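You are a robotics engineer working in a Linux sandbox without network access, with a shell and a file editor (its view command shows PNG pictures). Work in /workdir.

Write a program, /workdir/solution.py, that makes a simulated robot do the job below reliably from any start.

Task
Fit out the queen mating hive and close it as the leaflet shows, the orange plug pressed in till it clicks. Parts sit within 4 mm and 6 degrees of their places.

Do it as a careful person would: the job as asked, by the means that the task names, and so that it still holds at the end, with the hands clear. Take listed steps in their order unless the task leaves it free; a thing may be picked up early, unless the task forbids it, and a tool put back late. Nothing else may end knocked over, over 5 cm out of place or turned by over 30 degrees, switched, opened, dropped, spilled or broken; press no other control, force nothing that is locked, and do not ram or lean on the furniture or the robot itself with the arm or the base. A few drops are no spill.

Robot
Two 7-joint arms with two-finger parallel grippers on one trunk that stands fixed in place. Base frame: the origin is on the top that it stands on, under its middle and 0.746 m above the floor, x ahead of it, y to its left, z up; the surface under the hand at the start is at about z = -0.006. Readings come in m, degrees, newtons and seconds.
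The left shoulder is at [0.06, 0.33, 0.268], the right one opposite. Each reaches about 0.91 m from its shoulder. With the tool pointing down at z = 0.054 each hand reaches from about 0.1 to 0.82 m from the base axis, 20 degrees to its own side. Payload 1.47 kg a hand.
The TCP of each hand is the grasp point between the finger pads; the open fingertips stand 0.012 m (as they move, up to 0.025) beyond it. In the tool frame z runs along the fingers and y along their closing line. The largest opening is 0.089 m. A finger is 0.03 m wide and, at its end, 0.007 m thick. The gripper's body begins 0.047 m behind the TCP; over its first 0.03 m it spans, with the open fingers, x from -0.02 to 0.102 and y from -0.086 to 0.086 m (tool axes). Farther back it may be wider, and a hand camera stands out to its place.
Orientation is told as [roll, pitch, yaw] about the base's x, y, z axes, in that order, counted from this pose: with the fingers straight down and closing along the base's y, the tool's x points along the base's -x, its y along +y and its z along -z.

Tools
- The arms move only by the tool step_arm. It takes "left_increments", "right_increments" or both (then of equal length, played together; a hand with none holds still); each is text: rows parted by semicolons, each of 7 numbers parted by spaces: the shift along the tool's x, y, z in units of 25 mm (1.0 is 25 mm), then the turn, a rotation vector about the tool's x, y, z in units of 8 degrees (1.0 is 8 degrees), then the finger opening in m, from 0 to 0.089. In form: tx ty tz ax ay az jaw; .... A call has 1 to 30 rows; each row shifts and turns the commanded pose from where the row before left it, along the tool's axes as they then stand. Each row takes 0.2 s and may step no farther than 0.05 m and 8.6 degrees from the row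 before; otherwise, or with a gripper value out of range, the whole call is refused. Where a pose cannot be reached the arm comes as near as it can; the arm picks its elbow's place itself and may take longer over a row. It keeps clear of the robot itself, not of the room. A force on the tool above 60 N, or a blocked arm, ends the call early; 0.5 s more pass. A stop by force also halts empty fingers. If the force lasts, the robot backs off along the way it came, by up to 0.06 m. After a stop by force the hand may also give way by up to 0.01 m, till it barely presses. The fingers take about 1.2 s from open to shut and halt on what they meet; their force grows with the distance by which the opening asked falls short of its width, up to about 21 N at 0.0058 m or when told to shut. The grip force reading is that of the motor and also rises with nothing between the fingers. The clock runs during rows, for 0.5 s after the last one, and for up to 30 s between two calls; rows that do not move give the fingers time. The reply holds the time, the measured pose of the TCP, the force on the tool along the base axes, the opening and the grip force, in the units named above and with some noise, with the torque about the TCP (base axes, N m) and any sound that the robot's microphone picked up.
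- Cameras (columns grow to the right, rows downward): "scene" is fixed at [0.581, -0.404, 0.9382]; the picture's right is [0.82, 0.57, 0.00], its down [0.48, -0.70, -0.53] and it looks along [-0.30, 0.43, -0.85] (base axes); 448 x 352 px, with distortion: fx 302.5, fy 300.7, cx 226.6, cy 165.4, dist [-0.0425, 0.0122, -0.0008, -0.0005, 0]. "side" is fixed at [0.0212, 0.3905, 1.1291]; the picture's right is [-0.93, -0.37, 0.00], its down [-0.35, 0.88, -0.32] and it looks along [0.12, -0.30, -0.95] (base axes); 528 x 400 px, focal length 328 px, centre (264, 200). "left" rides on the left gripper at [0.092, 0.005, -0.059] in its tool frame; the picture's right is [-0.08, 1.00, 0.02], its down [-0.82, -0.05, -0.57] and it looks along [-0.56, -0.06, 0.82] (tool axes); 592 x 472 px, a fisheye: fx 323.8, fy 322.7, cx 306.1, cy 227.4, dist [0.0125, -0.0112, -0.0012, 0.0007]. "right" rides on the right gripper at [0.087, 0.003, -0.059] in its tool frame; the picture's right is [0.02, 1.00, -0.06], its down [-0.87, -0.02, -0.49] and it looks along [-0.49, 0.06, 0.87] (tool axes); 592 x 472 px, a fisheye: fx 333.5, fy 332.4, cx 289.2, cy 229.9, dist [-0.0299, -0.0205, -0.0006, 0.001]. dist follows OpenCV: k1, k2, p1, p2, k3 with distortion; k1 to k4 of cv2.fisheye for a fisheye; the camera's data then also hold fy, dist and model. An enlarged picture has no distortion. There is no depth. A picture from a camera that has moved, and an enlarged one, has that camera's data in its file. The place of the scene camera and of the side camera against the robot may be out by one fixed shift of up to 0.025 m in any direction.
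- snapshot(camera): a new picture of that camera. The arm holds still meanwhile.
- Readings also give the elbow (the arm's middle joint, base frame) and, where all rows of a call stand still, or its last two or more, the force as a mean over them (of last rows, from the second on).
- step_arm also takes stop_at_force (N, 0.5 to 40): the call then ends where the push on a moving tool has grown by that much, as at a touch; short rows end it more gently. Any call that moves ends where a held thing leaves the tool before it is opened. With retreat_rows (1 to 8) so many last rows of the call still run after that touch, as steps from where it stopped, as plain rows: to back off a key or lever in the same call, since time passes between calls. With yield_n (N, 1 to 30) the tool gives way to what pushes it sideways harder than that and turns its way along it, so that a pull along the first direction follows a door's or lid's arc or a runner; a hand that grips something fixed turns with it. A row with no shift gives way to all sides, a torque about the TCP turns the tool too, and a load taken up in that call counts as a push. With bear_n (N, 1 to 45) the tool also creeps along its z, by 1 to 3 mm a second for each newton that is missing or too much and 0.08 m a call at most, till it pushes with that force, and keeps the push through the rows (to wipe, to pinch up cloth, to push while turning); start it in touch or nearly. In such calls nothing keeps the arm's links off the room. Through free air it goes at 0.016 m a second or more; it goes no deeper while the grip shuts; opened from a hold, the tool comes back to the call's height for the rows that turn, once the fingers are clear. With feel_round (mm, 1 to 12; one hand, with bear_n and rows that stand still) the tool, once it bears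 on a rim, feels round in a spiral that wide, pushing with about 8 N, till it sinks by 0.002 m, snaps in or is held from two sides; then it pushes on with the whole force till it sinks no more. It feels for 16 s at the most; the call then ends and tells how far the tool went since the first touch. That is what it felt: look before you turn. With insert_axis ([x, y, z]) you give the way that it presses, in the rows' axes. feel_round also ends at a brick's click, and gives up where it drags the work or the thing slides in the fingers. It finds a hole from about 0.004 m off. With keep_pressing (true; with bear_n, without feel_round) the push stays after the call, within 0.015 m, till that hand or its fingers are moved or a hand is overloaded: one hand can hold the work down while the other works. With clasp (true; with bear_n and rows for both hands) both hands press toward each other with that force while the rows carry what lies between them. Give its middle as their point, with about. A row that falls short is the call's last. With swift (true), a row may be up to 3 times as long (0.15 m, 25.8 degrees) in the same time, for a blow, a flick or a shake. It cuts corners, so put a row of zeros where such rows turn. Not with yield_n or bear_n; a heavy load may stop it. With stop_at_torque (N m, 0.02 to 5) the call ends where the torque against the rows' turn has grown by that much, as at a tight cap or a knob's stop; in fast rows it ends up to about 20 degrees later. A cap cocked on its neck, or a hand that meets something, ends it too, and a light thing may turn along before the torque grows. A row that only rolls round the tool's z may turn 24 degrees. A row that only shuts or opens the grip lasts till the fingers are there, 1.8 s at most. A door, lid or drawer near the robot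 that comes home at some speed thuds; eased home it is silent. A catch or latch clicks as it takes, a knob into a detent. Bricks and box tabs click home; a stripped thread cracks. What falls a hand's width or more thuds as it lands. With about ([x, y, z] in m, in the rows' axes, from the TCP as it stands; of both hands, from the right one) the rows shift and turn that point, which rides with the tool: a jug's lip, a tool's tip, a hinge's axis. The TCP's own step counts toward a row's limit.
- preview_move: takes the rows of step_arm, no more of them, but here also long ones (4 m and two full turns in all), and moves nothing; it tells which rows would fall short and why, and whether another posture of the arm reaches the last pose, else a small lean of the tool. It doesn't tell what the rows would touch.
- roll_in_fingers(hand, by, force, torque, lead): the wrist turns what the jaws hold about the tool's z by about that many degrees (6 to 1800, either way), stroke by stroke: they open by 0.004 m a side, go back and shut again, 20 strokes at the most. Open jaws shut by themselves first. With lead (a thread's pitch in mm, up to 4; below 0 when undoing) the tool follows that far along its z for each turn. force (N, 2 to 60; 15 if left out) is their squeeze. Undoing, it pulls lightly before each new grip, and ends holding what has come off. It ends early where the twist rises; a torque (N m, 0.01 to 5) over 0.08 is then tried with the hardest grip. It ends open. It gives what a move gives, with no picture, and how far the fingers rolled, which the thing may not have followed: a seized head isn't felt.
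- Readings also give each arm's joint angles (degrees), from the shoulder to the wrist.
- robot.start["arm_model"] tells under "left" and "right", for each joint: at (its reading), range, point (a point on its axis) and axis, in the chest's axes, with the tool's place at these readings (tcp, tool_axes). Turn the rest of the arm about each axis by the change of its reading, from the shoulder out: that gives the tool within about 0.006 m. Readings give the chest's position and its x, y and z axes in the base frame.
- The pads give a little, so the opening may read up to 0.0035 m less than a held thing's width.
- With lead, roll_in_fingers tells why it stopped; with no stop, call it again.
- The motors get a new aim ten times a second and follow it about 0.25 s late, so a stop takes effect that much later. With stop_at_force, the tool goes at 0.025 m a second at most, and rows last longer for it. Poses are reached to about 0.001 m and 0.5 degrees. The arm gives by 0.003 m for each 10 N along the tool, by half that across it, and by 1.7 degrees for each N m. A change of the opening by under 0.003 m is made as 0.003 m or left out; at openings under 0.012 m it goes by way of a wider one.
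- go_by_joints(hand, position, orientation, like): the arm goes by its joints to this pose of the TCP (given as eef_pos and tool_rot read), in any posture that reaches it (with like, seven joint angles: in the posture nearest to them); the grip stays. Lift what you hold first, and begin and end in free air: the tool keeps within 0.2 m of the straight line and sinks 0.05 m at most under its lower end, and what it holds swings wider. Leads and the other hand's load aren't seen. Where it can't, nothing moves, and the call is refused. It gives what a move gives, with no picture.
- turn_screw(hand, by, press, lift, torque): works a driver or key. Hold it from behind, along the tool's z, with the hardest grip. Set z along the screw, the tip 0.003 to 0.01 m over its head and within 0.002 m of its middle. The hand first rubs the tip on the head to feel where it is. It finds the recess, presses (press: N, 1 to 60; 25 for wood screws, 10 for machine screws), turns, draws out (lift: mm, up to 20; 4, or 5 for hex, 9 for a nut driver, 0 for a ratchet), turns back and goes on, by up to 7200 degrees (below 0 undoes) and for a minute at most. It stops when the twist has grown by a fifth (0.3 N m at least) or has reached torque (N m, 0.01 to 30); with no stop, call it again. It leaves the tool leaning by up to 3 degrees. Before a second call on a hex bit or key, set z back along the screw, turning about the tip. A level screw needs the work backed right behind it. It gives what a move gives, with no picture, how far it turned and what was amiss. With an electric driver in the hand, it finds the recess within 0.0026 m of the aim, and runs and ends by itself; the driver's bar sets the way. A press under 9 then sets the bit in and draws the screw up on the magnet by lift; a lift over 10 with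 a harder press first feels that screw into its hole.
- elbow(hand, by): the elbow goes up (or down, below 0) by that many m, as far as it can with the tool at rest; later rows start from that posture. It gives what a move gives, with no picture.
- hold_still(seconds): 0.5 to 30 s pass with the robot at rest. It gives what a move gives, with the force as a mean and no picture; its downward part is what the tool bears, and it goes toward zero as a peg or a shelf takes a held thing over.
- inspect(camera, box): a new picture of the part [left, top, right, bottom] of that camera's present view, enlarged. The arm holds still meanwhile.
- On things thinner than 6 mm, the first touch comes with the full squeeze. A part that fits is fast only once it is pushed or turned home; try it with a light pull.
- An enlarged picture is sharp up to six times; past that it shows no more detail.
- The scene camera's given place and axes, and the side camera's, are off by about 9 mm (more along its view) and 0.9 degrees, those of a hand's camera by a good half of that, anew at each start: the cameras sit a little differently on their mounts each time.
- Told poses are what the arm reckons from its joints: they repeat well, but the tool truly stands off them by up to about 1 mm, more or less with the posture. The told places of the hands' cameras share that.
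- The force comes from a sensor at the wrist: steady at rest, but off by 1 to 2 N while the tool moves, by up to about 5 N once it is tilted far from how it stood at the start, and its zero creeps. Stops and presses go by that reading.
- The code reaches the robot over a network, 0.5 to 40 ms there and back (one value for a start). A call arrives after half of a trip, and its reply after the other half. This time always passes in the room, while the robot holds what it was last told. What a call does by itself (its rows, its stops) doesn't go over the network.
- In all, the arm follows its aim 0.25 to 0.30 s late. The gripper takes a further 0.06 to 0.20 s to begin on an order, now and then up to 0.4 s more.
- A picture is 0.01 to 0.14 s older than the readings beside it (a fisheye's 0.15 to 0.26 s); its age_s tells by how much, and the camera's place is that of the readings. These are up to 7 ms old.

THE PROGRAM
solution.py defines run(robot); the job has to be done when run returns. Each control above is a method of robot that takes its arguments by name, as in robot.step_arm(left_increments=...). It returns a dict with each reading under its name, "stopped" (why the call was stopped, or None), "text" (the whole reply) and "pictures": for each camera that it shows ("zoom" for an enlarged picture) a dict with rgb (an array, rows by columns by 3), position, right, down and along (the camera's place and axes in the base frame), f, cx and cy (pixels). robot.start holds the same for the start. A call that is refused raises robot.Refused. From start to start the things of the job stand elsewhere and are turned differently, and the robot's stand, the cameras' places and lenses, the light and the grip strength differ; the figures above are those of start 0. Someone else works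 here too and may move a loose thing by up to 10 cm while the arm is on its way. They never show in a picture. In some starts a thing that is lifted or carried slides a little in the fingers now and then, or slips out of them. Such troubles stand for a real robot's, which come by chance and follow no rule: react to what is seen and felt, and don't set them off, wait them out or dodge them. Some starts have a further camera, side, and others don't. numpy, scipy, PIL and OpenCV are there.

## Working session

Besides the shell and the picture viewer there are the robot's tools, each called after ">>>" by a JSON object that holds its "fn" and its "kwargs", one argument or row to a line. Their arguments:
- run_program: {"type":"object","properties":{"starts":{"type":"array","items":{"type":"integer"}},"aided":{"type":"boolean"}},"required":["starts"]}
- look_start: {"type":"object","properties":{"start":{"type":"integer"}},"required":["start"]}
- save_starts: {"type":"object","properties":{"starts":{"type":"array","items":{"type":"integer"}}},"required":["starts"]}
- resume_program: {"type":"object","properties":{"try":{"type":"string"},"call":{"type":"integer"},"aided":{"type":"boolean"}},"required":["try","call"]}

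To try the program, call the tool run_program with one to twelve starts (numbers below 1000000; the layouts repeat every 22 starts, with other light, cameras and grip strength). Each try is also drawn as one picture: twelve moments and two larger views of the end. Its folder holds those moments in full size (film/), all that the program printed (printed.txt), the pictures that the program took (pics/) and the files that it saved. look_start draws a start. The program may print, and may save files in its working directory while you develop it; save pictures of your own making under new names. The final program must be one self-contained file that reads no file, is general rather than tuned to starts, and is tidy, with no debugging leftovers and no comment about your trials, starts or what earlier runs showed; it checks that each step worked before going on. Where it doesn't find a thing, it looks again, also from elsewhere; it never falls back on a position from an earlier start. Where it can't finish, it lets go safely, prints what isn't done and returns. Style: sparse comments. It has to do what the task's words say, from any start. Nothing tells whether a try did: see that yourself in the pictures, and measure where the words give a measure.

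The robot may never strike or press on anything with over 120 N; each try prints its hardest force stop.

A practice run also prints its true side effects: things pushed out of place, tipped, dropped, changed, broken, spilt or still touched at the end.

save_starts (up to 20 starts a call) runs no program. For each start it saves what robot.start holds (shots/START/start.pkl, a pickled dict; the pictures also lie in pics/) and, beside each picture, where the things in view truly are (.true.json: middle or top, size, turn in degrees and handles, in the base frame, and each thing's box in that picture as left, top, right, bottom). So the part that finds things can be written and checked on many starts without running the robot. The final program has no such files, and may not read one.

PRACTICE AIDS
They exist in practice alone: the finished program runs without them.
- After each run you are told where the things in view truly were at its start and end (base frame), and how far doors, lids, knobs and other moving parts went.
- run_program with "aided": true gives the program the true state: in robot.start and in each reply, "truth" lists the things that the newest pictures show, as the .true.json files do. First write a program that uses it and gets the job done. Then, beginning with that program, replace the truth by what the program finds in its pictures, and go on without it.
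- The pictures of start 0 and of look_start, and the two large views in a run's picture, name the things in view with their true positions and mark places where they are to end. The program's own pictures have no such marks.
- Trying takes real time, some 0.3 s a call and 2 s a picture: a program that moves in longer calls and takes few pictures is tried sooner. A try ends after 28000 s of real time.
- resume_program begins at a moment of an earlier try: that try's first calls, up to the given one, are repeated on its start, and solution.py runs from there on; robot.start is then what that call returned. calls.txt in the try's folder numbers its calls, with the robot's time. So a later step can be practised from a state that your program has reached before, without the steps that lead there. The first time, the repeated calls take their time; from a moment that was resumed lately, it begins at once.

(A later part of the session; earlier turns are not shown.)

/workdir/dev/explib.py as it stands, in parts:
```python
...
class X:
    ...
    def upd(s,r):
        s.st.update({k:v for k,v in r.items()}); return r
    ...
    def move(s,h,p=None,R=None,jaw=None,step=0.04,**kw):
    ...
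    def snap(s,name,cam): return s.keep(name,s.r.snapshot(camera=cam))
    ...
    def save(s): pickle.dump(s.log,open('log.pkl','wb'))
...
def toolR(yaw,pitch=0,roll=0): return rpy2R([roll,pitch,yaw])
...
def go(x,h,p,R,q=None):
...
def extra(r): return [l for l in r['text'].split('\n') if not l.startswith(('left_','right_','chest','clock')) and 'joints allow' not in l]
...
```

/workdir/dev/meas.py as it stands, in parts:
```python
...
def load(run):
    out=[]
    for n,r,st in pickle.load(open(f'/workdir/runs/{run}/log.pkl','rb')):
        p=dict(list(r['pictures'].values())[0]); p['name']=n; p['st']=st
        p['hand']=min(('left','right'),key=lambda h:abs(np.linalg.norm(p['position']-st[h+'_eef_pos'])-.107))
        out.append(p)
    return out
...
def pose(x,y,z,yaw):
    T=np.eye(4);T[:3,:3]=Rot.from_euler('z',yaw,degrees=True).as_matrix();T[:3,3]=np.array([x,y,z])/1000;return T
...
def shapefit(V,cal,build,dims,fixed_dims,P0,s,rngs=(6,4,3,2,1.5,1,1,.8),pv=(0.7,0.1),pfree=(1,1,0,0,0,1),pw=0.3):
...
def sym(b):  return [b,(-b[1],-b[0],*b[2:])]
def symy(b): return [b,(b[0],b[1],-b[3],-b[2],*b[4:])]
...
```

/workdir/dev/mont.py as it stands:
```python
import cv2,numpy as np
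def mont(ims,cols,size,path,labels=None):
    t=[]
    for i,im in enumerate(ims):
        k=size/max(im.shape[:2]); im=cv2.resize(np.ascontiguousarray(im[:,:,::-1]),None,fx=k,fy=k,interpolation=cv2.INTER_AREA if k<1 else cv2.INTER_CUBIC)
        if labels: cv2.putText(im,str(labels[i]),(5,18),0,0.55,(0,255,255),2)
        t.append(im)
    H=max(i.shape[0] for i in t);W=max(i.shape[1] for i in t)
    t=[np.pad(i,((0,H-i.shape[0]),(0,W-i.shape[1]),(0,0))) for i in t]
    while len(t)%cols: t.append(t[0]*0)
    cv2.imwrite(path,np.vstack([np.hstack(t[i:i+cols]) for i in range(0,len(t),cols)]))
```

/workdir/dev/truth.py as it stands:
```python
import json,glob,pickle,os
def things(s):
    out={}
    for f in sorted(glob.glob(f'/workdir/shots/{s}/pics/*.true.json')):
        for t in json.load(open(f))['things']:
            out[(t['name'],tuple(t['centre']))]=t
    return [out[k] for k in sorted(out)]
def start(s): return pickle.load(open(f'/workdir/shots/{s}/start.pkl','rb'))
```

View /workdir/view/a.jpg

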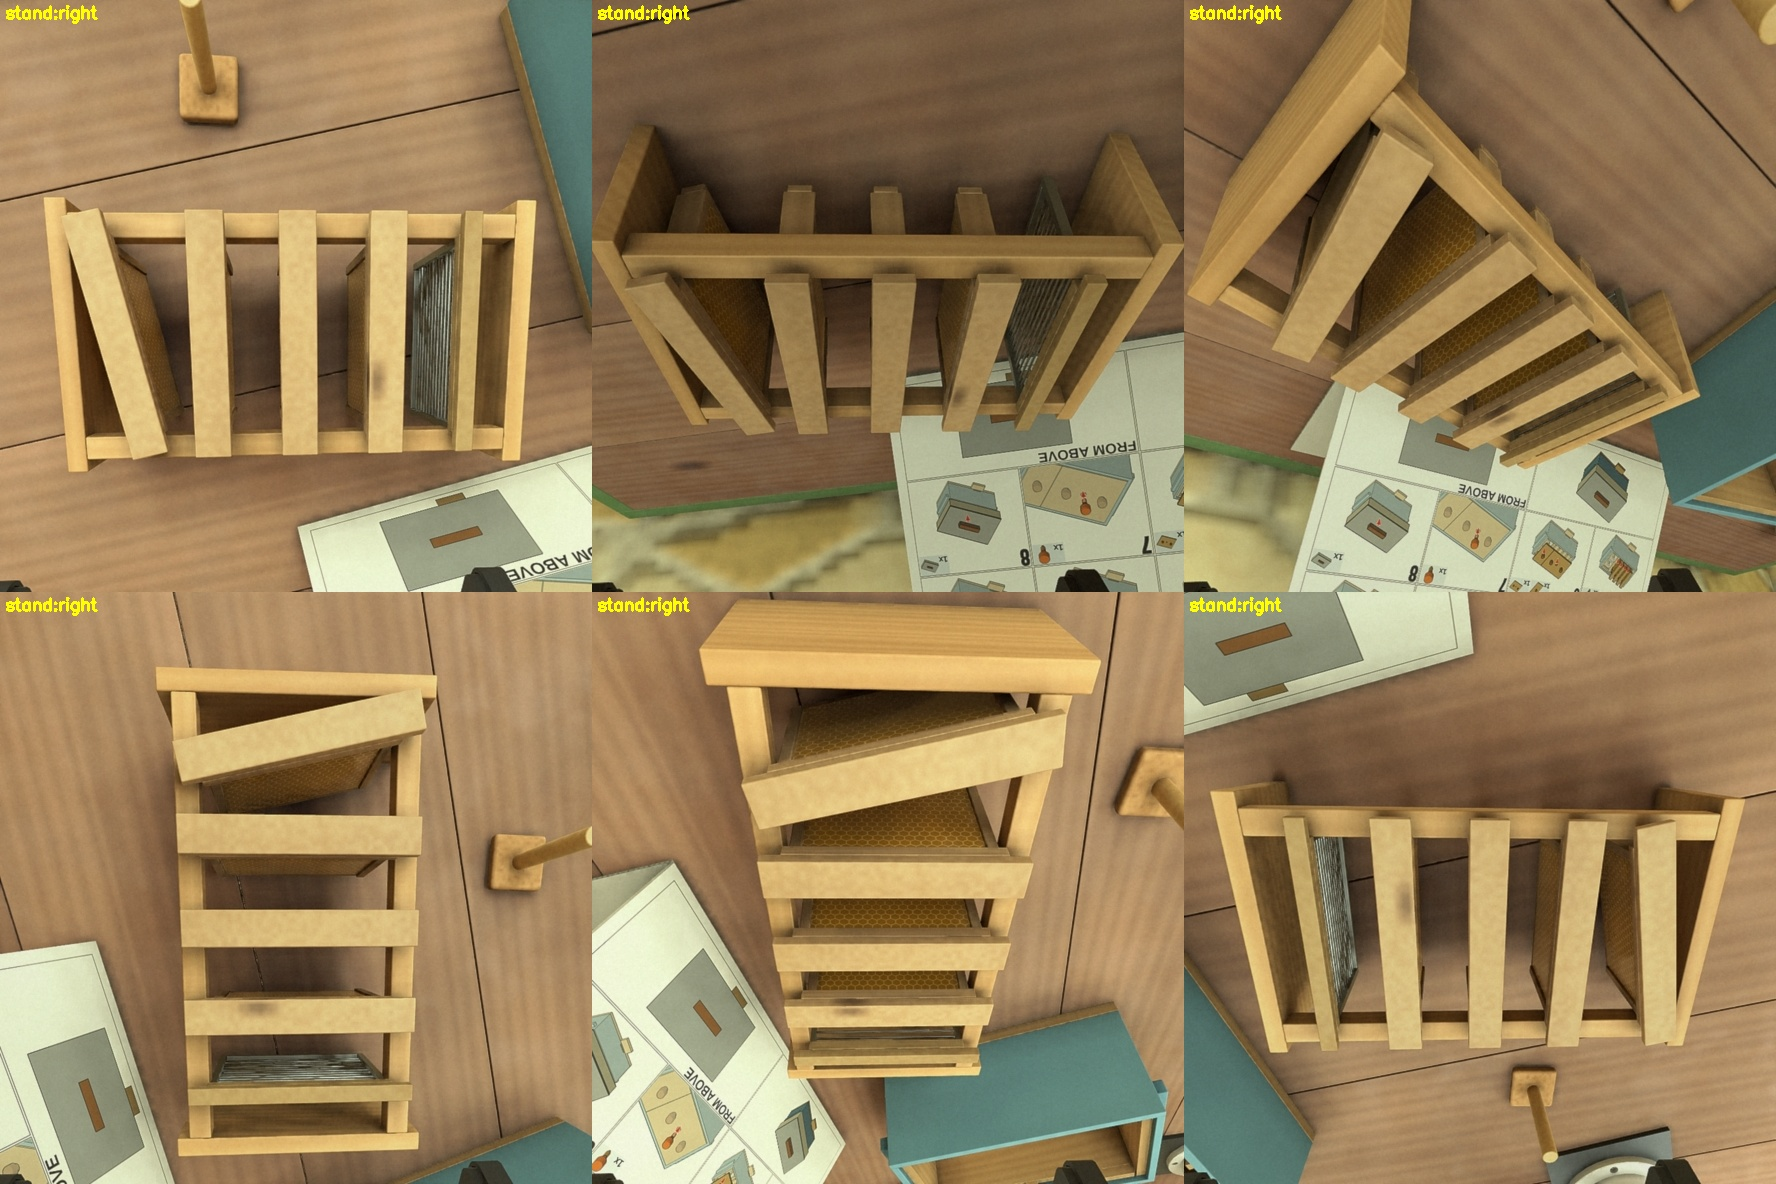

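View /workdir/view/b.jpg

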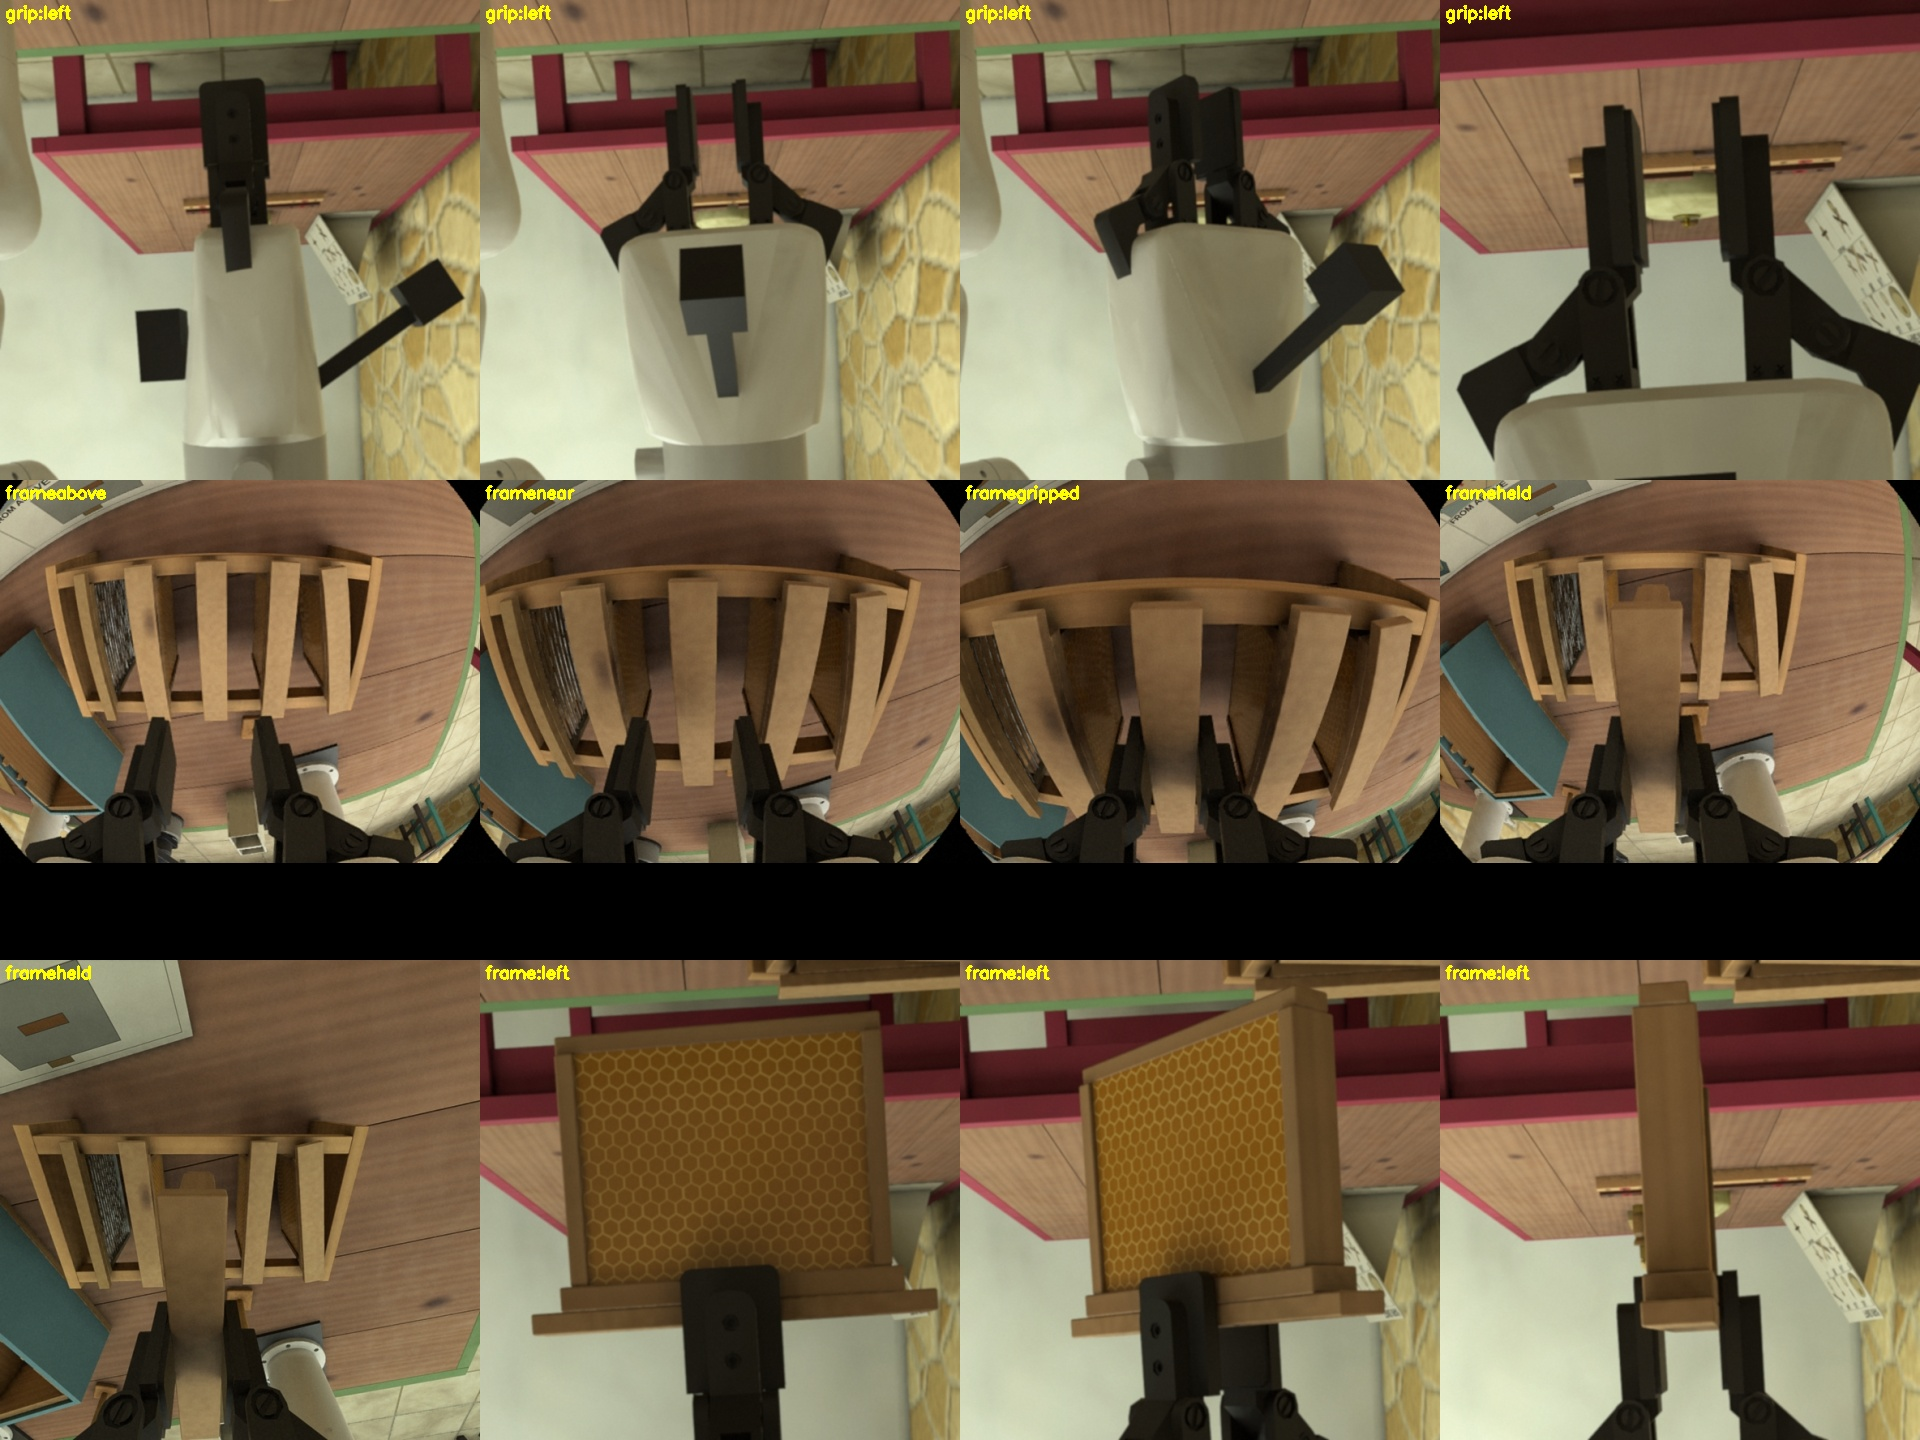

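```bash
cd /workdir/dev; python -c "
from truth import *
import numpy as np
S=np.array([1.0206,1.0551,0.9505,1.0853,0.9686,1.0369,1.0728,0.9429,1.0493,0.957,0.9522,1.0112,1.0135,1.0853,1.0499,0.9649,1.0653,1.0627,1.0389,1.0811,0.9895,1.0389])/1.0038
for s in range(40):
    T=things(s)
    st=[t for t in T if 'stand' in t['name']]
    if not st: continue
    st=st[0]
    tz=st['centre'][2]-st['size'][2]/2
    fr=[t for t in T if 'frame' in t['name'] and 'stand' not in t['name'] or 'exclu' in t['name']]
    a=np.radians(st['yaw']);ex=np.array([np.cos(a),np.sin(a)]);ey=np.array([-ex[1],ex[0]])
    print(s,round(S[s%22],3),st['size'],round(st['size'][1]/S[s%22],4),st['foot_top_z'],' | '.join('%s %d,%d y%d t%d z%d'%(t['name'][0],*(np.array([ex,ey])@(np.array(t['centre'][:2])-st['centre'][:2])*1000).round(),(t['yaw']-st['yaw']+90)%180-90,t.get('tilt',0),round(1000*(t['foot_top_z'][1]-st['foot_top_z'][1]))) for t in fr))
print(things(0))
"
```

```text
0 1.017 [0.277, 0.153, 0.097] 0.1505 [-0.006, 0.091] c 101,1 y13 t0 z15 | c 51,1 y0 t0 z15 | c 1,0 y0 t0 z15 | c -48,0 y0 t0 z15 | w -95,0 y0 t0 z15
1 1.051 [0.278, 0.154, 0.103] 0.1465 [-0.007, 0.096] c 100,0 y-9 t0 z16 | c 51,1 y0 t0 z16 | c 1,0 y-13 t0 z16 | c -49,0 y-1 t0 z16 | w -96,1 y0 t0 z16
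2 0.947 [0.275, 0.156, 0.101] 0.1647 [0.0, 0.101] c -49,0 y17 t0 z7 | c 1,0 y0 t0 z7 | c 50,0 y4 t0 z7 | c 99,0 y0 t0 z7 | w -114,2 y-5 t0 z7
3 1.081 [0.277, 0.153, 0.096] 0.1415 [-0.01, 0.086] c -50,0 y0 t0 z22 | c 0,1 y0 t0 z22 | c 51,1 y0 t0 z22 | c 100,1 y0 t0 z22 | w -96,0 y0 t0 z23
4 0.965 [0.28, 0.153, 0.097] 0.1586 [-0.005, 0.092] c 102,1 y11 t0 z7 | c 51,0 y0 t0 z7 | c 1,0 y15 t0 z7 | c -49,0 y0 t0 z7 | w -96,0 y0 t0 z7
5 1.033 [0.281, 0.157, 0.104] 0.152 [0.0, 0.103] c -49,0 y0 t0 z11 | c 1,0 y0 t0 z11 | c 52,0 y0 t0 z11 | c 102,-1 y0 t0 z11 | w -97,0 y0 t0 z11
6 1.069 [0.264, 0.157, 0.098] 0.1469 [-0.006, 0.092] c 96,-1 y3 t0 z16 | c 49,0 y0 t0 z16 | c 1,0 y0 t0 z16 | c -46,0 y0 t0 z16 | w -91,0 y0 t0 z19
7 0.939 [0.282, 0.152, 0.097] 0.1618 [-0.01, 0.087] c -50,0 y8 t0 z7 | c 9,1 y-2 t0 z7 | c 57,0 y3 t0 z7 | c 111,-1 y7 t0 z7 | w -97,0 y0 t0 z7
8 1.045 [0.268, 0.156, 0.099] 0.1492 [0.0, 0.099] c -47,0 y2 t0 z15 | c 105,-2 y5 t0 z15 | c 49,-1 y0 t0 z15 | c 1,0 y0 t0 z15 | w -92,0 y0 t0 z16
9 0.953 [0.273, 0.156, 0.099] 0.1636 [-0.004, 0.095] c -48,-1 y0 t0 z6 | c 1,0 y0 t0 z6 | c 50,0 y12 t0 z6 | c 99,0 y0 t0 z6 | w -94,-1 y0 t0 z6
10 0.949 [0.275, 0.152, 0.097] 0.1602 [-0.008, 0.089] c 100,0 y17 t0 z7 | c 50,0 y0 t0 z7 | c 1,-1 y9 t0 z7 | c -54,2 y-1 t0 z7 | w -95,-1 y0 t0 z7
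11 1.007 [0.264, 0.152, 0.103] 0.1509 [-0.006, 0.097] c 96,0 y0 t0 z9 | c 49,0 y0 t0 z9 | c 1,0 y0 t0 z9 | c -46,-1 y0 t0 z9 | w -91,-1 y0 t0 z9
12 1.01 [0.278, 0.153, 0.101] 0.1515 [-0.006, 0.095] c -49,0 y0 t0 z11 | c 1,0 y0 t0 z11 | c 101,-1 y0 t0 z11 | c 51,0 y0 t0 z11 | w -96,1 y0 t0 z11
13 1.081 [0.281, 0.157, 0.1] 0.1452 [-0.01, 0.09] c 83,1 y-5 t0 z16 | c 41,0 y-1 t0 z16 | c 1,0 y-1 t0 z16 | c -49,1 y6 t0 z16 | w -98,1 y0 t0 z19
14 1.046 [0.282, 0.149, 0.103] 0.1425 [-0.001, 0.102] c 102,0 y0 t0 z16 | c 52,0 y0 t0 z16 | c -14,1 y0 t0 z16 | c -50,1 y0 t0 z16 | w -97,0 y0 t0 z16
15 0.961 [0.284, 0.149, 0.098] 0.155 [-0.003, 0.095] c 103,0 y0 t0 z7 | c 51,0 y0 t0 z7 | c 1,0 y0 t0 z7 | c -50,0 y-15 t0 z7 | w -98,0 y0 t0 z7
16 1.061 [0.272, 0.148, 0.103] 0.1395 [-0.002, 0.101] c -49,1 y0 t0 z16 | c 1,1 y0 t0 z16 | c 50,0 y0 t0 z16 | c 98,0 y0 t0 z16 | w -94,1 y0 t0 z15
17 1.059 [0.272, 0.149, 0.102] 0.1407 [-0.005, 0.098] c -48,0 y0 t0 z15 | c 1,0 y0 t0 z15 | c 49,0 y0 t0 z15 | c 99,0 y0 t0 z15 | w -95,0 y0 t0 z15
18 1.035 [0.272, 0.159, 0.1] 0.1536 [-0.004, 0.096] c 99,0 y0 t0 z8 | c 50,0 y0 t0 z8 | c 1,0 y0 t0 z8 | c -48,0 y0 t0 z8 | w -94,1 y0 t0 z15
19 1.077 [0.272, 0.15, 0.1] 0.1393 [-0.002, 0.098] c 99,0 y0 t0 z18 | c 50,0 y0 t0 z18 | c 1,0 y0 t0 z18 | c -48,-1 y0 t0 z18 | w -93,-1 y0 t0 z19
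20 0.986 [0.266, 0.155, 0.104] 0.1572 [-0.009, 0.094] c -47,0 y0 t0 z7 | c 0,0 y0 t0 z7 | c 48,0 y-6 t0 z7 | c 96,0 y-17 t0 z7 | w -92,1 y0 t0 z7
21 1.035 [0.265, 0.154, 0.102] 0.1488 [-0.006, 0.096] c -56,-1 y4 t0 z15 | c 48,1 y1 t0 z15 | c 1,3 y0 t2 z16 | c 96,2 y0 t2 z16 | w -91,-1 y0 t1 z15
22 1.017 [0.277, 0.153, 0.097] 0.1505 [-0.006, 0.091] c 101,1 y13 t0 z15 | c 51,1 y0 t0 z15 | c 1,0 y0 t0 z15 | c -48,0 y0 t0 z15 | w -95,0 y0 t0 z15
23 1.051 [0.278, 0.154, 0.103] 0.1465 [-0.007, 0.096] c 100,0 y-9 t0 z16 | c 51,1 y0 t0 z16 | c 1,0 y-13 t0 z16 | c -49,0 y-1 t0 z16 | w -96,1 y0 t0 z16
24 0.947 [0.275, 0.156, 0.101] 0.1647 [0.0, 0.101] c -49,0 y17 t0 z7 | c 1,0 y0 t0 z7 | c 50,0 y4 t0 z7 | c 99,0 y0 t0 z7 | w -114,2 y-5 t0 z7
25 1.081 [0.277, 0.153, 0.096] 0.1415 [-0.01, 0.086] c -50,0 y0 t0 z22 | c 0,1 y0 t0 z22 | c 51,1 y0 t0 z22 | c 100,1 y0 t0 z22 | w -96,0 y0 t0 z23
26 0.965 [0.28, 0.153, 0.097] 0.1586 [-0.005, 0.092] c 102,0 y11 t0 z7 | c 51,0 y0 t0 z7 | c 1,0 y15 t0 z7 | c -49,0 y0 t0 z7 | w -96,0 y0 t0 z7
27 1.033 [0.281, 0.157, 0.104] 0.152 [0.0, 0.103] c -49,0 y0 t0 z11 | c 1,0 y0 t0 z11 | c 52,0 y0 t0 z11 | c 102,0 y0 t0 z11 | w -97,0 y0 t0 z11
28 1.069 [0.264, 0.157, 0.098] 0.1469 [-0.006, 0.092] c 96,-1 y3 t0 z16 | c 49,0 y0 t0 z16 | c 1,0 y0 t0 z16 | c -46,0 y0 t0 z16 | w -91,0 y0 t0 z19
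29 0.939 [0.282, 0.152, 0.097] 0.1618 [-0.01, 0.087] c -50,0 y8 t0 z7 | c 9,1 y-2 t0 z7 | c 57,0 y3 t0 z7 | c 111,-1 y7 t0 z7 | w -97,0 y0 t0 z7
30 1.045 [0.268, 0.156, 0.099] 0.1492 [0.0, 0.099] c -47,0 y2 t0 z15 | c 105,-2 y5 t0 z15 | c 49,-1 y0 t0 z15 | c 1,0 y0 t0 z15 | w -92,1 y0 t0 z16
31 0.953 [0.273, 0.156, 0.099] 0.1636 [-0.004, 0.095] c -48,-1 y0 t0 z6 | c 1,0 y0 t0 z6 | c 50,0 y12 t0 z6 | c 99,0 y0 t0 z6 | w -94,-1 y0 t0 z6
32 0.949 [0.275, 0.152, 0.097] 0.1602 [-0.008, 0.089] c 100,0 y17 t0 z7 | c 50,0 y0 t0 z7 | c 1,-1 y9 t0 z7 | c -54,2 y-1 t0 z7 | w -95,-1 y0 t0 z7
33 1.007 [0.264, 0.152, 0.103] 0.1509 [-0.006, 0.097] c 96,0 y0 t0 z9 | c 49,0 y0 t0 z9 | c 1,0 y0 t0 z9 | c -46,-1 y0 t0 z9 | w -91,-1 y0 t0 z9
34 1.01 [0.278, 0.153, 0.101] 0.1515 [-0.006, 0.095] c -49,0 y0 t0 z11 | c 1,0 y0 t0 z11 | c 101,-1 y0 t0 z11 | c 51,0 y0 t0 z11 | w -96,1 y0 t0 z11
35 1.081 [0.281, 0.157, 0.1] 0.1452 [-0.01, 0.09] c 83,1 y-5 t0 z16 | c 41,0 y-1 t0 z16 | c 1,0 y-1 t0 z16 | c -49,1 y7 t0 z16 | w -98,0 y0 t0 z19
36 1.046 [0.282, 0.149, 0.103] 0.1425 [-0.001, 0.102] c 102,0 y0 t0 z16 | c 52,0 y0 t0 z16 | c -14,1 y0 t0 z16 | c -50,1 y0 t0 z16 | w -97,0 y0 t0 z16
37 0.961 [0.284, 0.149, 0.098] 0.155 [-0.003, 0.095] c 103,0 y0 t0 z7 | c 51,0 y0 t0 z7 | c 1,0 y0 t0 z7 | c -50,0 y-15 t0 z7 | w -98,0 y0 t0 z7
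38 1.061 [0.272, 0.148, 0.103] 0.1395 [-0.002, 0.101] c -49,1 y0 t0 z16 | c 1,0 y0 t0 z16 | c 50,0 y0 t0 z16 | c 98,0 y0 t0 z16 | w -94,0 y0 t0 z15
39 1.059 [0.272, 0.149, 0.102] 0.1407 [-0.005, 0.098] c -48,0 y0 t0 z15 | c 1,0 y0 t0 z15 | c 49,0 y0 t0 z15 | c 99,0 y0 t0 z15 | w -95,0 y0 t0 z15
[{'name': 'blue hive box', 'centre': [0.348, 0.046, 0.057], 'size': [0.265, 0.18, 0.126], 'yaw': -175.0, 'tilt': 0, 'foot_top_z': [-0.006, 0.12], 'box': [171, 138, 257, 207]}, {'name': 'comb frame', 'centre': [0.39, -0.361, 0.058], 'size': [0.02, 0.133, 0.097], 'yaw': -93.0, 'tilt': 0, 'foot_top_z': [0.01, 0.106], 'box': [237, 70, 264, 97]}, {'name': 'comb frame', 'centre': [0.404, -0.313, 0.058], 'size': [0.02, 0.133, 0.097], 'yaw': 74.0, 'tilt': 0, 'foot_top_z': [0.01, 0.106], 'box': [223, 73, 255, 107]}, {'name': 'comb frame', 'centre': [0.417, -0.265, 0.058], 'size': [0.02, 0.133, 0.097], 'yaw': 74.0, 'tilt': 0, 'foot_top_z': [0.01, 0.106], 'box': [215, 82, 246, 116]}, {'name': 'comb frame', 'centre': [0.43, -0.218, 0.058], 'size': [0.02, 0.133, 0.097], 'yaw': 74.0, 'tilt': 0, 'foot_top_z': [0.01, 0.106], 'box': [206, 91, 238, 125]}, {'name': 'cork float', 'centre': [0.091, 0.03, 0.043], 'size': [0.041, 0.041, 0.098], 'yaw': 145.0, 'tilt': 0, 'foot_top_z': [-0.006, 0.092], 'box': [277, 194, 292, 211]}, {'name': 'cork float', 'centre': [0.234, -0.27, 0.043], 'size': [0.041, 0.041, 0.098], 'yaw': 162.0, 'tilt': 0, 'foot_top_z': [-0.006, 0.092], 'box': [270, 108, 284, 129]}, {'name': 'crown board', 'centre': [0.204, 0.497, 0.009], 'size': [0.154, 0.133, 0.031], 'yaw': 151.0, 'tilt': 0, 'foot_top_z': [-0.006, 0.025], 'box': [170, 289, 221, 335]}, {'name': 'frame stand', 'centre': [0.417, -0.264, 0.042], 'size': [0.277, 0.153, 0.097], 'yaw': -106.0, 'tilt': 0, 'foot_top_z': [-0.006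, 0.091], 'box': [190, 61, 269, 145]}, {'name': 'hive roof', 'centre': [0.518, 0.447, 0.036], 'size': [0.265, 0.174, 0.083], 'yaw': -120.0, 'tilt': 0, 'foot_top_z': [-0.006, 0.077], 'box': [66, 223, 169, 318]}, {'name': 'leaflet', 'centre': [0.665, -0.087, 0.131], 'size': [0.433, 0.199, 0.274], 'yaw': -91.0, 'tilt': 0, 'foot_top_z': [-0.006, 0.268], 'box': [75, 26, 204, 160]}, {'name': 'narrow feeder lid', 'centre': [0.301, 0.321, 0.009], 'size': [0.069, 0.133, 0.031], 'yaw': 116.0, 'tilt': 0, 'foot_top_z': [-0.006, 0.025], 'box': [177, 247, 217, 271]}, {'name': 'orange queen cell plug', 'centre': [0.394, 0.194, 0.003], 'size': [0.022, 0.022, 0.046], 'yaw': -93.0, 'tilt': 75, 'foot_top_z': [-0.015, 0.021], 'box': [185, 210, 191, 222]}, {'name': 'plug block', 'centre': [0.285, 0.185, 0.012], 'size': [0.041, 0.041, 0.037], 'yaw': -98.0, 'tilt': 0, 'foot_top_z': [-0.006, 0.031], 'box': [208, 214, 225, 232]}, {'name': 'white syrup feeder', 'centre': [0.021, -0.202, 0.046], 'size': [0.052, 0.112, 0.105], 'yaw': 87.0, 'tilt': 0, 'foot_top_z': [-0.006, 0.099], 'box': [307, 131, 345, 167]}, {'name': 'wire queen excluder', 'centre': [0.443, -0.173, 0.055], 'size': [0.01, 0.133, 0.103], 'yaw': -106.0, 'tilt': 0, 'foot_top_z': [0.003, 0.106], 'box': [198, 101, 229, 134]}]
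```

```bash
cd /workdir/dev; python -c "
from meas import *
V=load('007_start0')
mont([p['rgb'] for p in V[14:19]],3,640,'../view/b.jpg',[p['name'] for p in V[14:19]])
"
```

```text
(no output)
```

View /workdir/view/b.jpg

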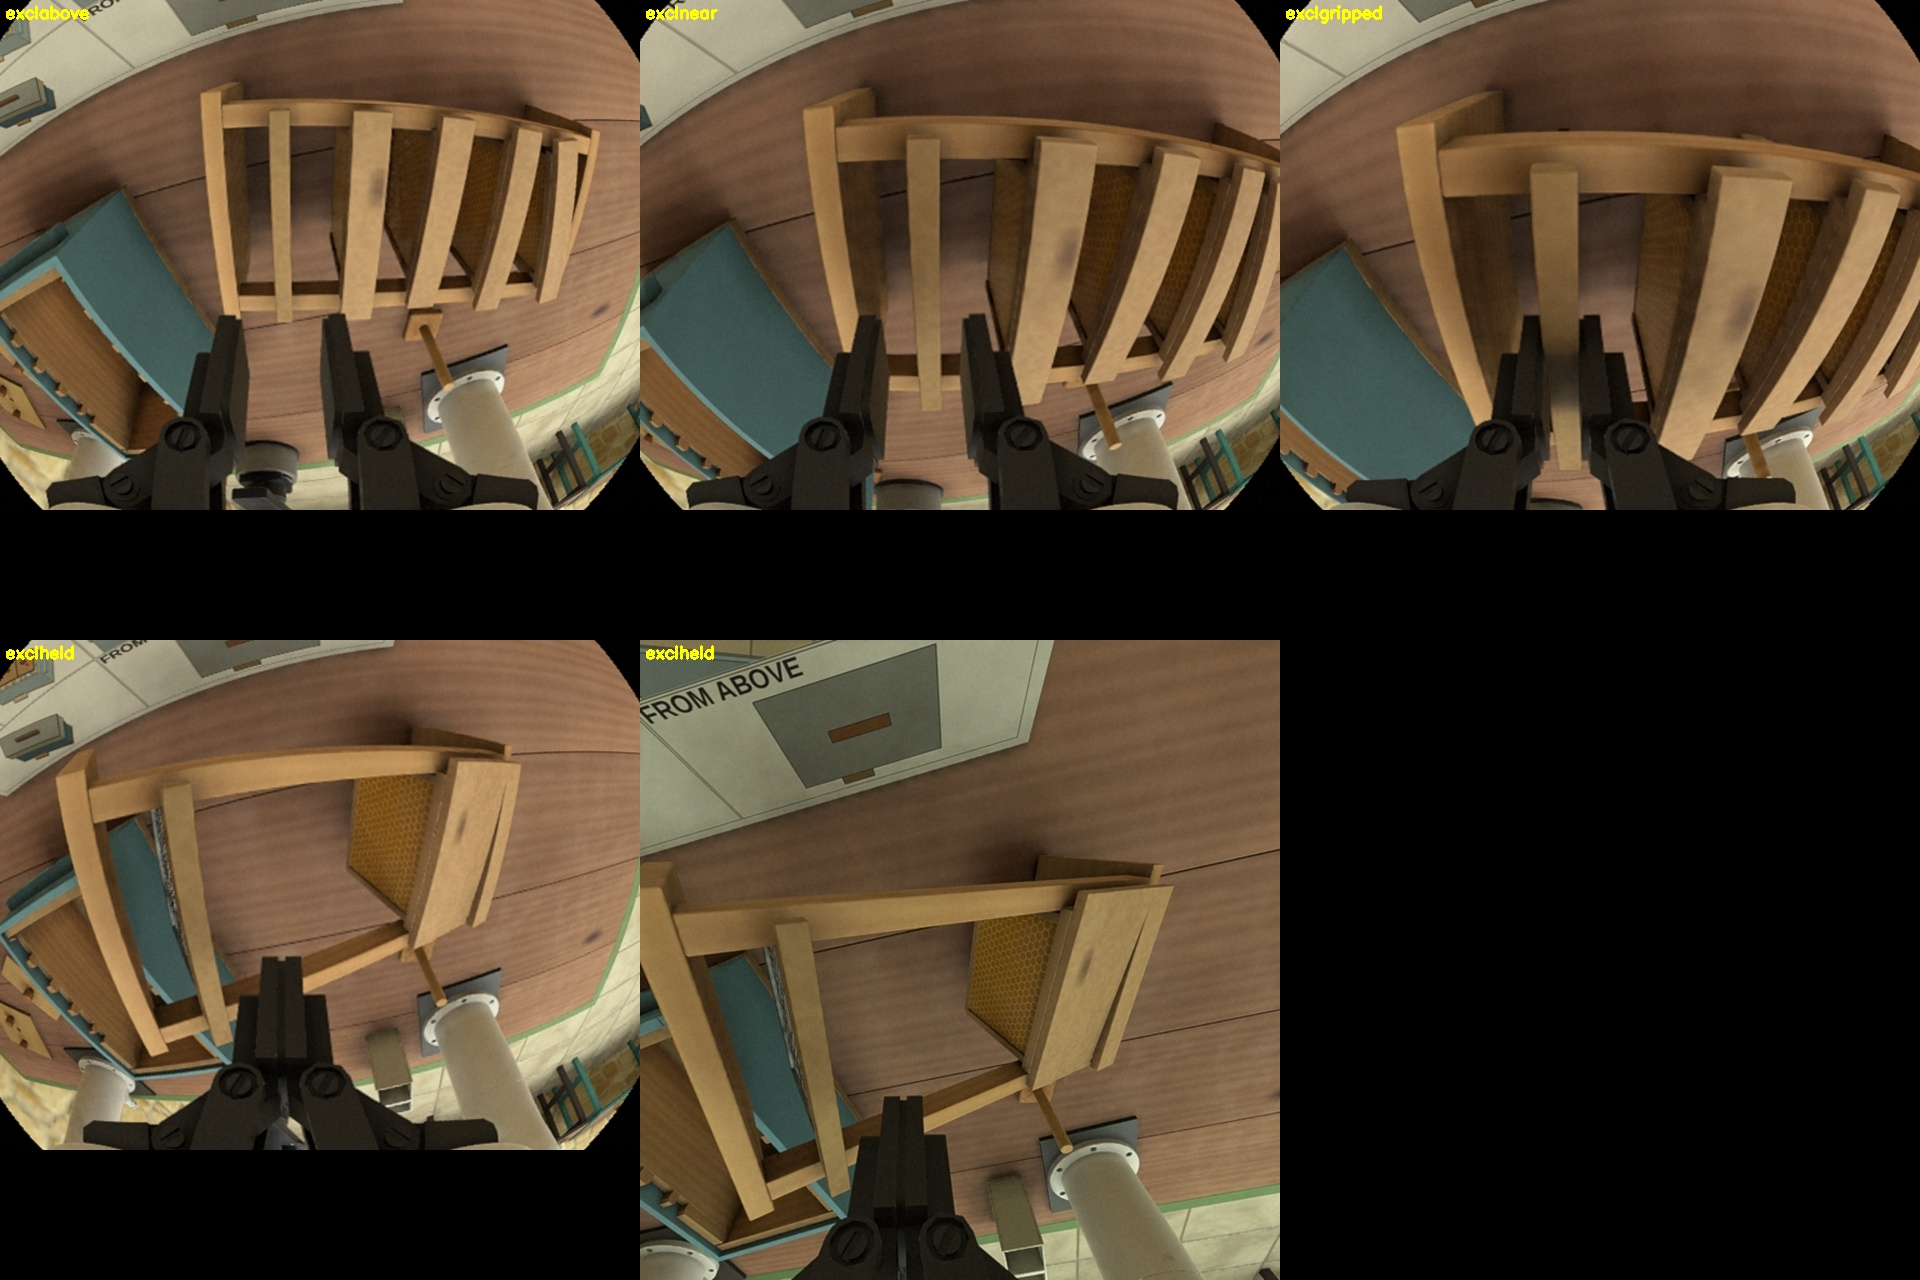

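```bash
cd /workdir/dev
python -c "
from truth import *
import numpy as np
S=np.array([1.0206,1.0551,0.9505,1.0853,0.9686,1.0369,1.0728,0.9429,1.0493,0.957,0.9522,1.0112,1.0135,1.0853,1.0499,0.9649,1.0653,1.0627,1.0389,1.0811,0.9895,1.0389])/1.0038
for s in range(22):
    T=things(s)
    g=lambda n:[t for t in T if n in t['name']][0]
    st=g('stand');e=g('exclu');b=g('blue')
    print(s,round(st['size'][1]/S[s%22],4),'stand',st['centre'][:2],st['yaw'],'ex',e['centre'][:2],'box',b['centre'][:2],'dL %.2f dR %.2f'%(np.hypot(e['centre'][0]-.06,e['centre'][1]-.33),np.hypot(e['centre'][0]-.06,e['centre'][1]+.33)))
"
cat > m_stand.py <<'E'
from meas import *
Bv=load('006_start0');s=1.0167
V=[p for p in Bv[18:24]]
def build(L,W,H,t,ri,ro,rz,a,b,c,d,e,f,g,h,k,x1,x2,x3,xe):
    B=sym((L-t,L,-W,W,0,H))+symy((-L+t,L-t,ri,ro,rz,H,2))
    for x in (x1,x2,x3):
        B+=[(x-10.2,x+10.2,-66.6,66.6,112-a,112,3),(x-10.2,x+10.2,-b,b,112-c,112-a,3)]+symy((x-d,x+d,e-6,e,112-f,112-c,4))+[(x-g,x+g,-e,e,112-96.6,112-f,3),(x-2,x+2,-e+6,e-6,112-f,112-c,5)]
    B+=[(xe-5.1,xe+5.1,-66.6,66.6,112-a,112,3),(xe-5.1,xe+5.1,-b,b,112-c,112-a,3),(xe-h,xe+h,-k,k,112-102.7,112-c,6)]
    return B,[]
ims,C,T=shapefit(V,CAL,build,dict(L=138.5,W=76.5,H=97,t=12,ri=54,ro=69,rz=83,a=7,b=56,c=15,d=9,e=51,f=91,g=7,h=1.5,k=56,x1=51,x2=1,x3=-48,xe=-95),{},pose(417,-264,-6,-106),1,pfree=(1,1,1,0,0,1),rngs=(3,3,2,2,1.5,1,1,.8,.6),pw=.05)
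mont([ims[i] for i in(0,1,2,4)],2,950,'../view/c.jpg')
E
python m_stand.py
```

```text
0 0.1505 stand [0.417, -0.264] -106.0 ex [0.443, -0.173] box [0.348, 0.046] dL 0.63 dR 0.41
1 0.1465 stand [0.385, -0.425] -92.0 ex [0.389, -0.329] box [0.346, -0.07] dL 0.74 dR 0.33
2 0.1647 stand [0.588, 0.409] 15.0 ex [0.477, 0.381] box [0.342, 0.028] dL 0.42 dR 0.82
3 0.1415 stand [0.349, -0.595] -81.0 ex [0.334, -0.5] box [0.404, -0.225] dL 0.87 dR 0.32
4 0.1586 stand [0.389, -0.254] -95.0 ex [0.397, -0.158] box [0.312, 0.045] dL 0.59 dR 0.38
5 0.152 stand [0.359, -0.223] -88.0 ex [0.356, -0.126] box [0.433, 0.032] dL 0.54 dR 0.36
6 0.1469 stand [0.385, -0.434] -92.0 ex [0.388, -0.343] box [0.354, -0.139] dL 0.75 dR 0.33
7 0.1618 stand [0.436, -0.376] -71.0 ex [0.404, -0.284] box [0.369, -0.037] dL 0.70 dR 0.35
8 0.1492 stand [0.467, -0.508] -89.0 ex [0.465, -0.416] box [0.429, -0.199] dL 0.85 dR 0.41
9 0.1636 stand [0.437, -0.012] -78.0 ex [0.416, 0.08] box [0.456, 0.307] dL 0.44 dR 0.54
10 0.1602 stand [0.461, -0.165] -104.0 ex [0.483, -0.073] box [0.401, 0.174] dL 0.58 dR 0.49
11 0.1509 stand [0.477, -0.144] -91.0 ex [0.478, -0.053] box [0.367, 0.168] dL 0.57 dR 0.50
12 0.1515 stand [0.455, -0.257] -89.0 ex [0.454, -0.161] box [0.346, 0.044] dL 0.63 dR 0.43
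13 0.1452 stand [0.365, -0.209] -96.0 ex [0.376, -0.112] box [0.349, 0.11] dL 0.54 dR 0.38
14 0.1425 stand [0.539, 0.153] 93.0 ex [0.544, 0.056] box [0.399, -0.268] dL 0.56 dR 0.62
15 0.155 stand [0.406, -0.422] -98.0 ex [0.42, -0.325] box [0.398, -0.065] dL 0.75 dR 0.36
16 0.1395 stand [0.482, -0.253] -81.0 ex [0.468, -0.16] box [0.439, 0.022] dL 0.64 dR 0.44
17 0.1407 stand [0.449, -0.274] -84.0 ex [0.439, -0.18] box [0.458, 0.092] dL 0.64 dR 0.41
18 0.1536 stand [0.424, -0.455] -91.0 ex [0.427, -0.361] box [0.314, -0.146] dL 0.78 dR 0.37
19 0.1393 stand [0.432, -0.177] -96.0 ex [0.441, -0.084] box [0.394, 0.113] dL 0.56 dR 0.45
20 0.1572 stand [0.425, -0.077] -85.0 ex [0.418, 0.015] box [0.334, 0.289] dL 0.48 dR 0.50
21 0.1488 stand [0.511, -0.339] -88.0 ex [0.507, -0.248] box [0.39, -0.041] dL 0.73 dR 0.45
{'L': 138.73, 'W': 76.88, 'H': 96.53, 't': 11.49, 'ri': 55.98, 'ro': 69.25, 'rz': 80.85, 'a': 6.15, 'b': 56.39, 'c': 14.43, 'd': 8.97, 'e': 52.77, 'f': 92.38, 'g': 7.04, 'h': 2.3, 'k': 57.25, 'x1': 50.86, 'x2': 1.0, 'x3': -48.91, 'xe': -95.88} pose [ 416.55 -264.12   -4.49] [  -0.     -0.   -105.43] res 0.23591776254841637
view corr rms [0.14 0.25 0.35 0.05 0.07 0.03] mean [ 0.13 -0.02  0.13 -0.06  0.01  0.01]
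```

View /workdir/view/c.jpg

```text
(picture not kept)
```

```bash
cd /workdir; cat dev/explib.py > solution.py; cat >> solution.py <<'E'
def run(robot):
    np.set_printoptions(suppress=True,linewidth=200)
    x=X(robot); x.yaw={}
    T=robot.start['truth']; g=lambda n:[t for t in T if n in t['name']]
    def raw(h,rows,**kw):
        p=x.pose(h)[0]; r=x.upd(robot.step_arm(**{h+'_increments':rows},**kw)); o='left' if h=='right' else 'right'
        print(h,rows[:22],kw,np.round((x.pose(h)[0])*1000,1),r[h+'_contact_force'],r[h+'_wrist_torque'],r[h+'_finger_gap'],r[h+'_grip_force'],'| other',r[o+'_contact_force'],r[o+'_eef_pos'][2],r['clock'],r['stopped'],extra(r))
        return r
    st=g('stand')[0]; e=g('exclu')[0]; a=np.radians(st['yaw']); ax=np.array([np.cos(a),np.sin(a),0])
    fr=sorted(g('comb'),key=lambda t:np.dot(t['centre'],ax))
    pe=np.array(e['centre'][:2]+[e['foot_top_z'][1]]); pf=np.array(fr[1]['centre'][:2]+[fr[1]['foot_top_z'][1]])
    Rh=Rot.from_rotvec(np.cross([0,0,1],ax)*np.radians(25)).as_matrix()@toolR(st['yaw']-90)
    Re=toolR(e['yaw']-90 if abs((e['yaw']-st['yaw']+180)%360-180)<90 else e['yaw']+90)
    x.move('right',jaw=0); x.move('left',jaw=0.026)
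    go(x,'right',pf+[0,0,0.15],Rh); go(x,'left',pe+[0,0,0.12],Re)
    x.move('left',pe+[0,0,0.0],Re,stop_at_force=5)
    x.move('right',pf-Rh[:,2]*0.025+[0,0,0.02],Rh)
    x.move('right',pf-Rh[:,2]*0.025-[0,0,0.01],Rh,stop_at_force=5)
    d=Rh.T@[0,0,-1]
    raw('right','%.3f %.3f %.3f 0 0 0 0'%tuple(d),stop_at_force=30)
    raw('left','0 0 0 0 0 0 0');raw('left','0 0 0 0 0 0 0')
    for i in range(10):
        if raw('left','0 0 -0.08 0 0 0 0')['stopped']: break
    x.snap('a','left');x.snap('a','right')
    for i in range(3):
        r=x.upd(robot.hold_still(seconds=5)); print(r['left_contact_force'],r['left_eef_pos'])
    for i in range(14):
        if raw('left','0 0 -0.1 0 0 0 0;0 0 -0.1 0 0 0 0;0 0 -0.1 0 0 0 0')['stopped']: break
    x.snap('b','left');x.snap('b','right')
    x.save()
E
```

```text
(no output)
```

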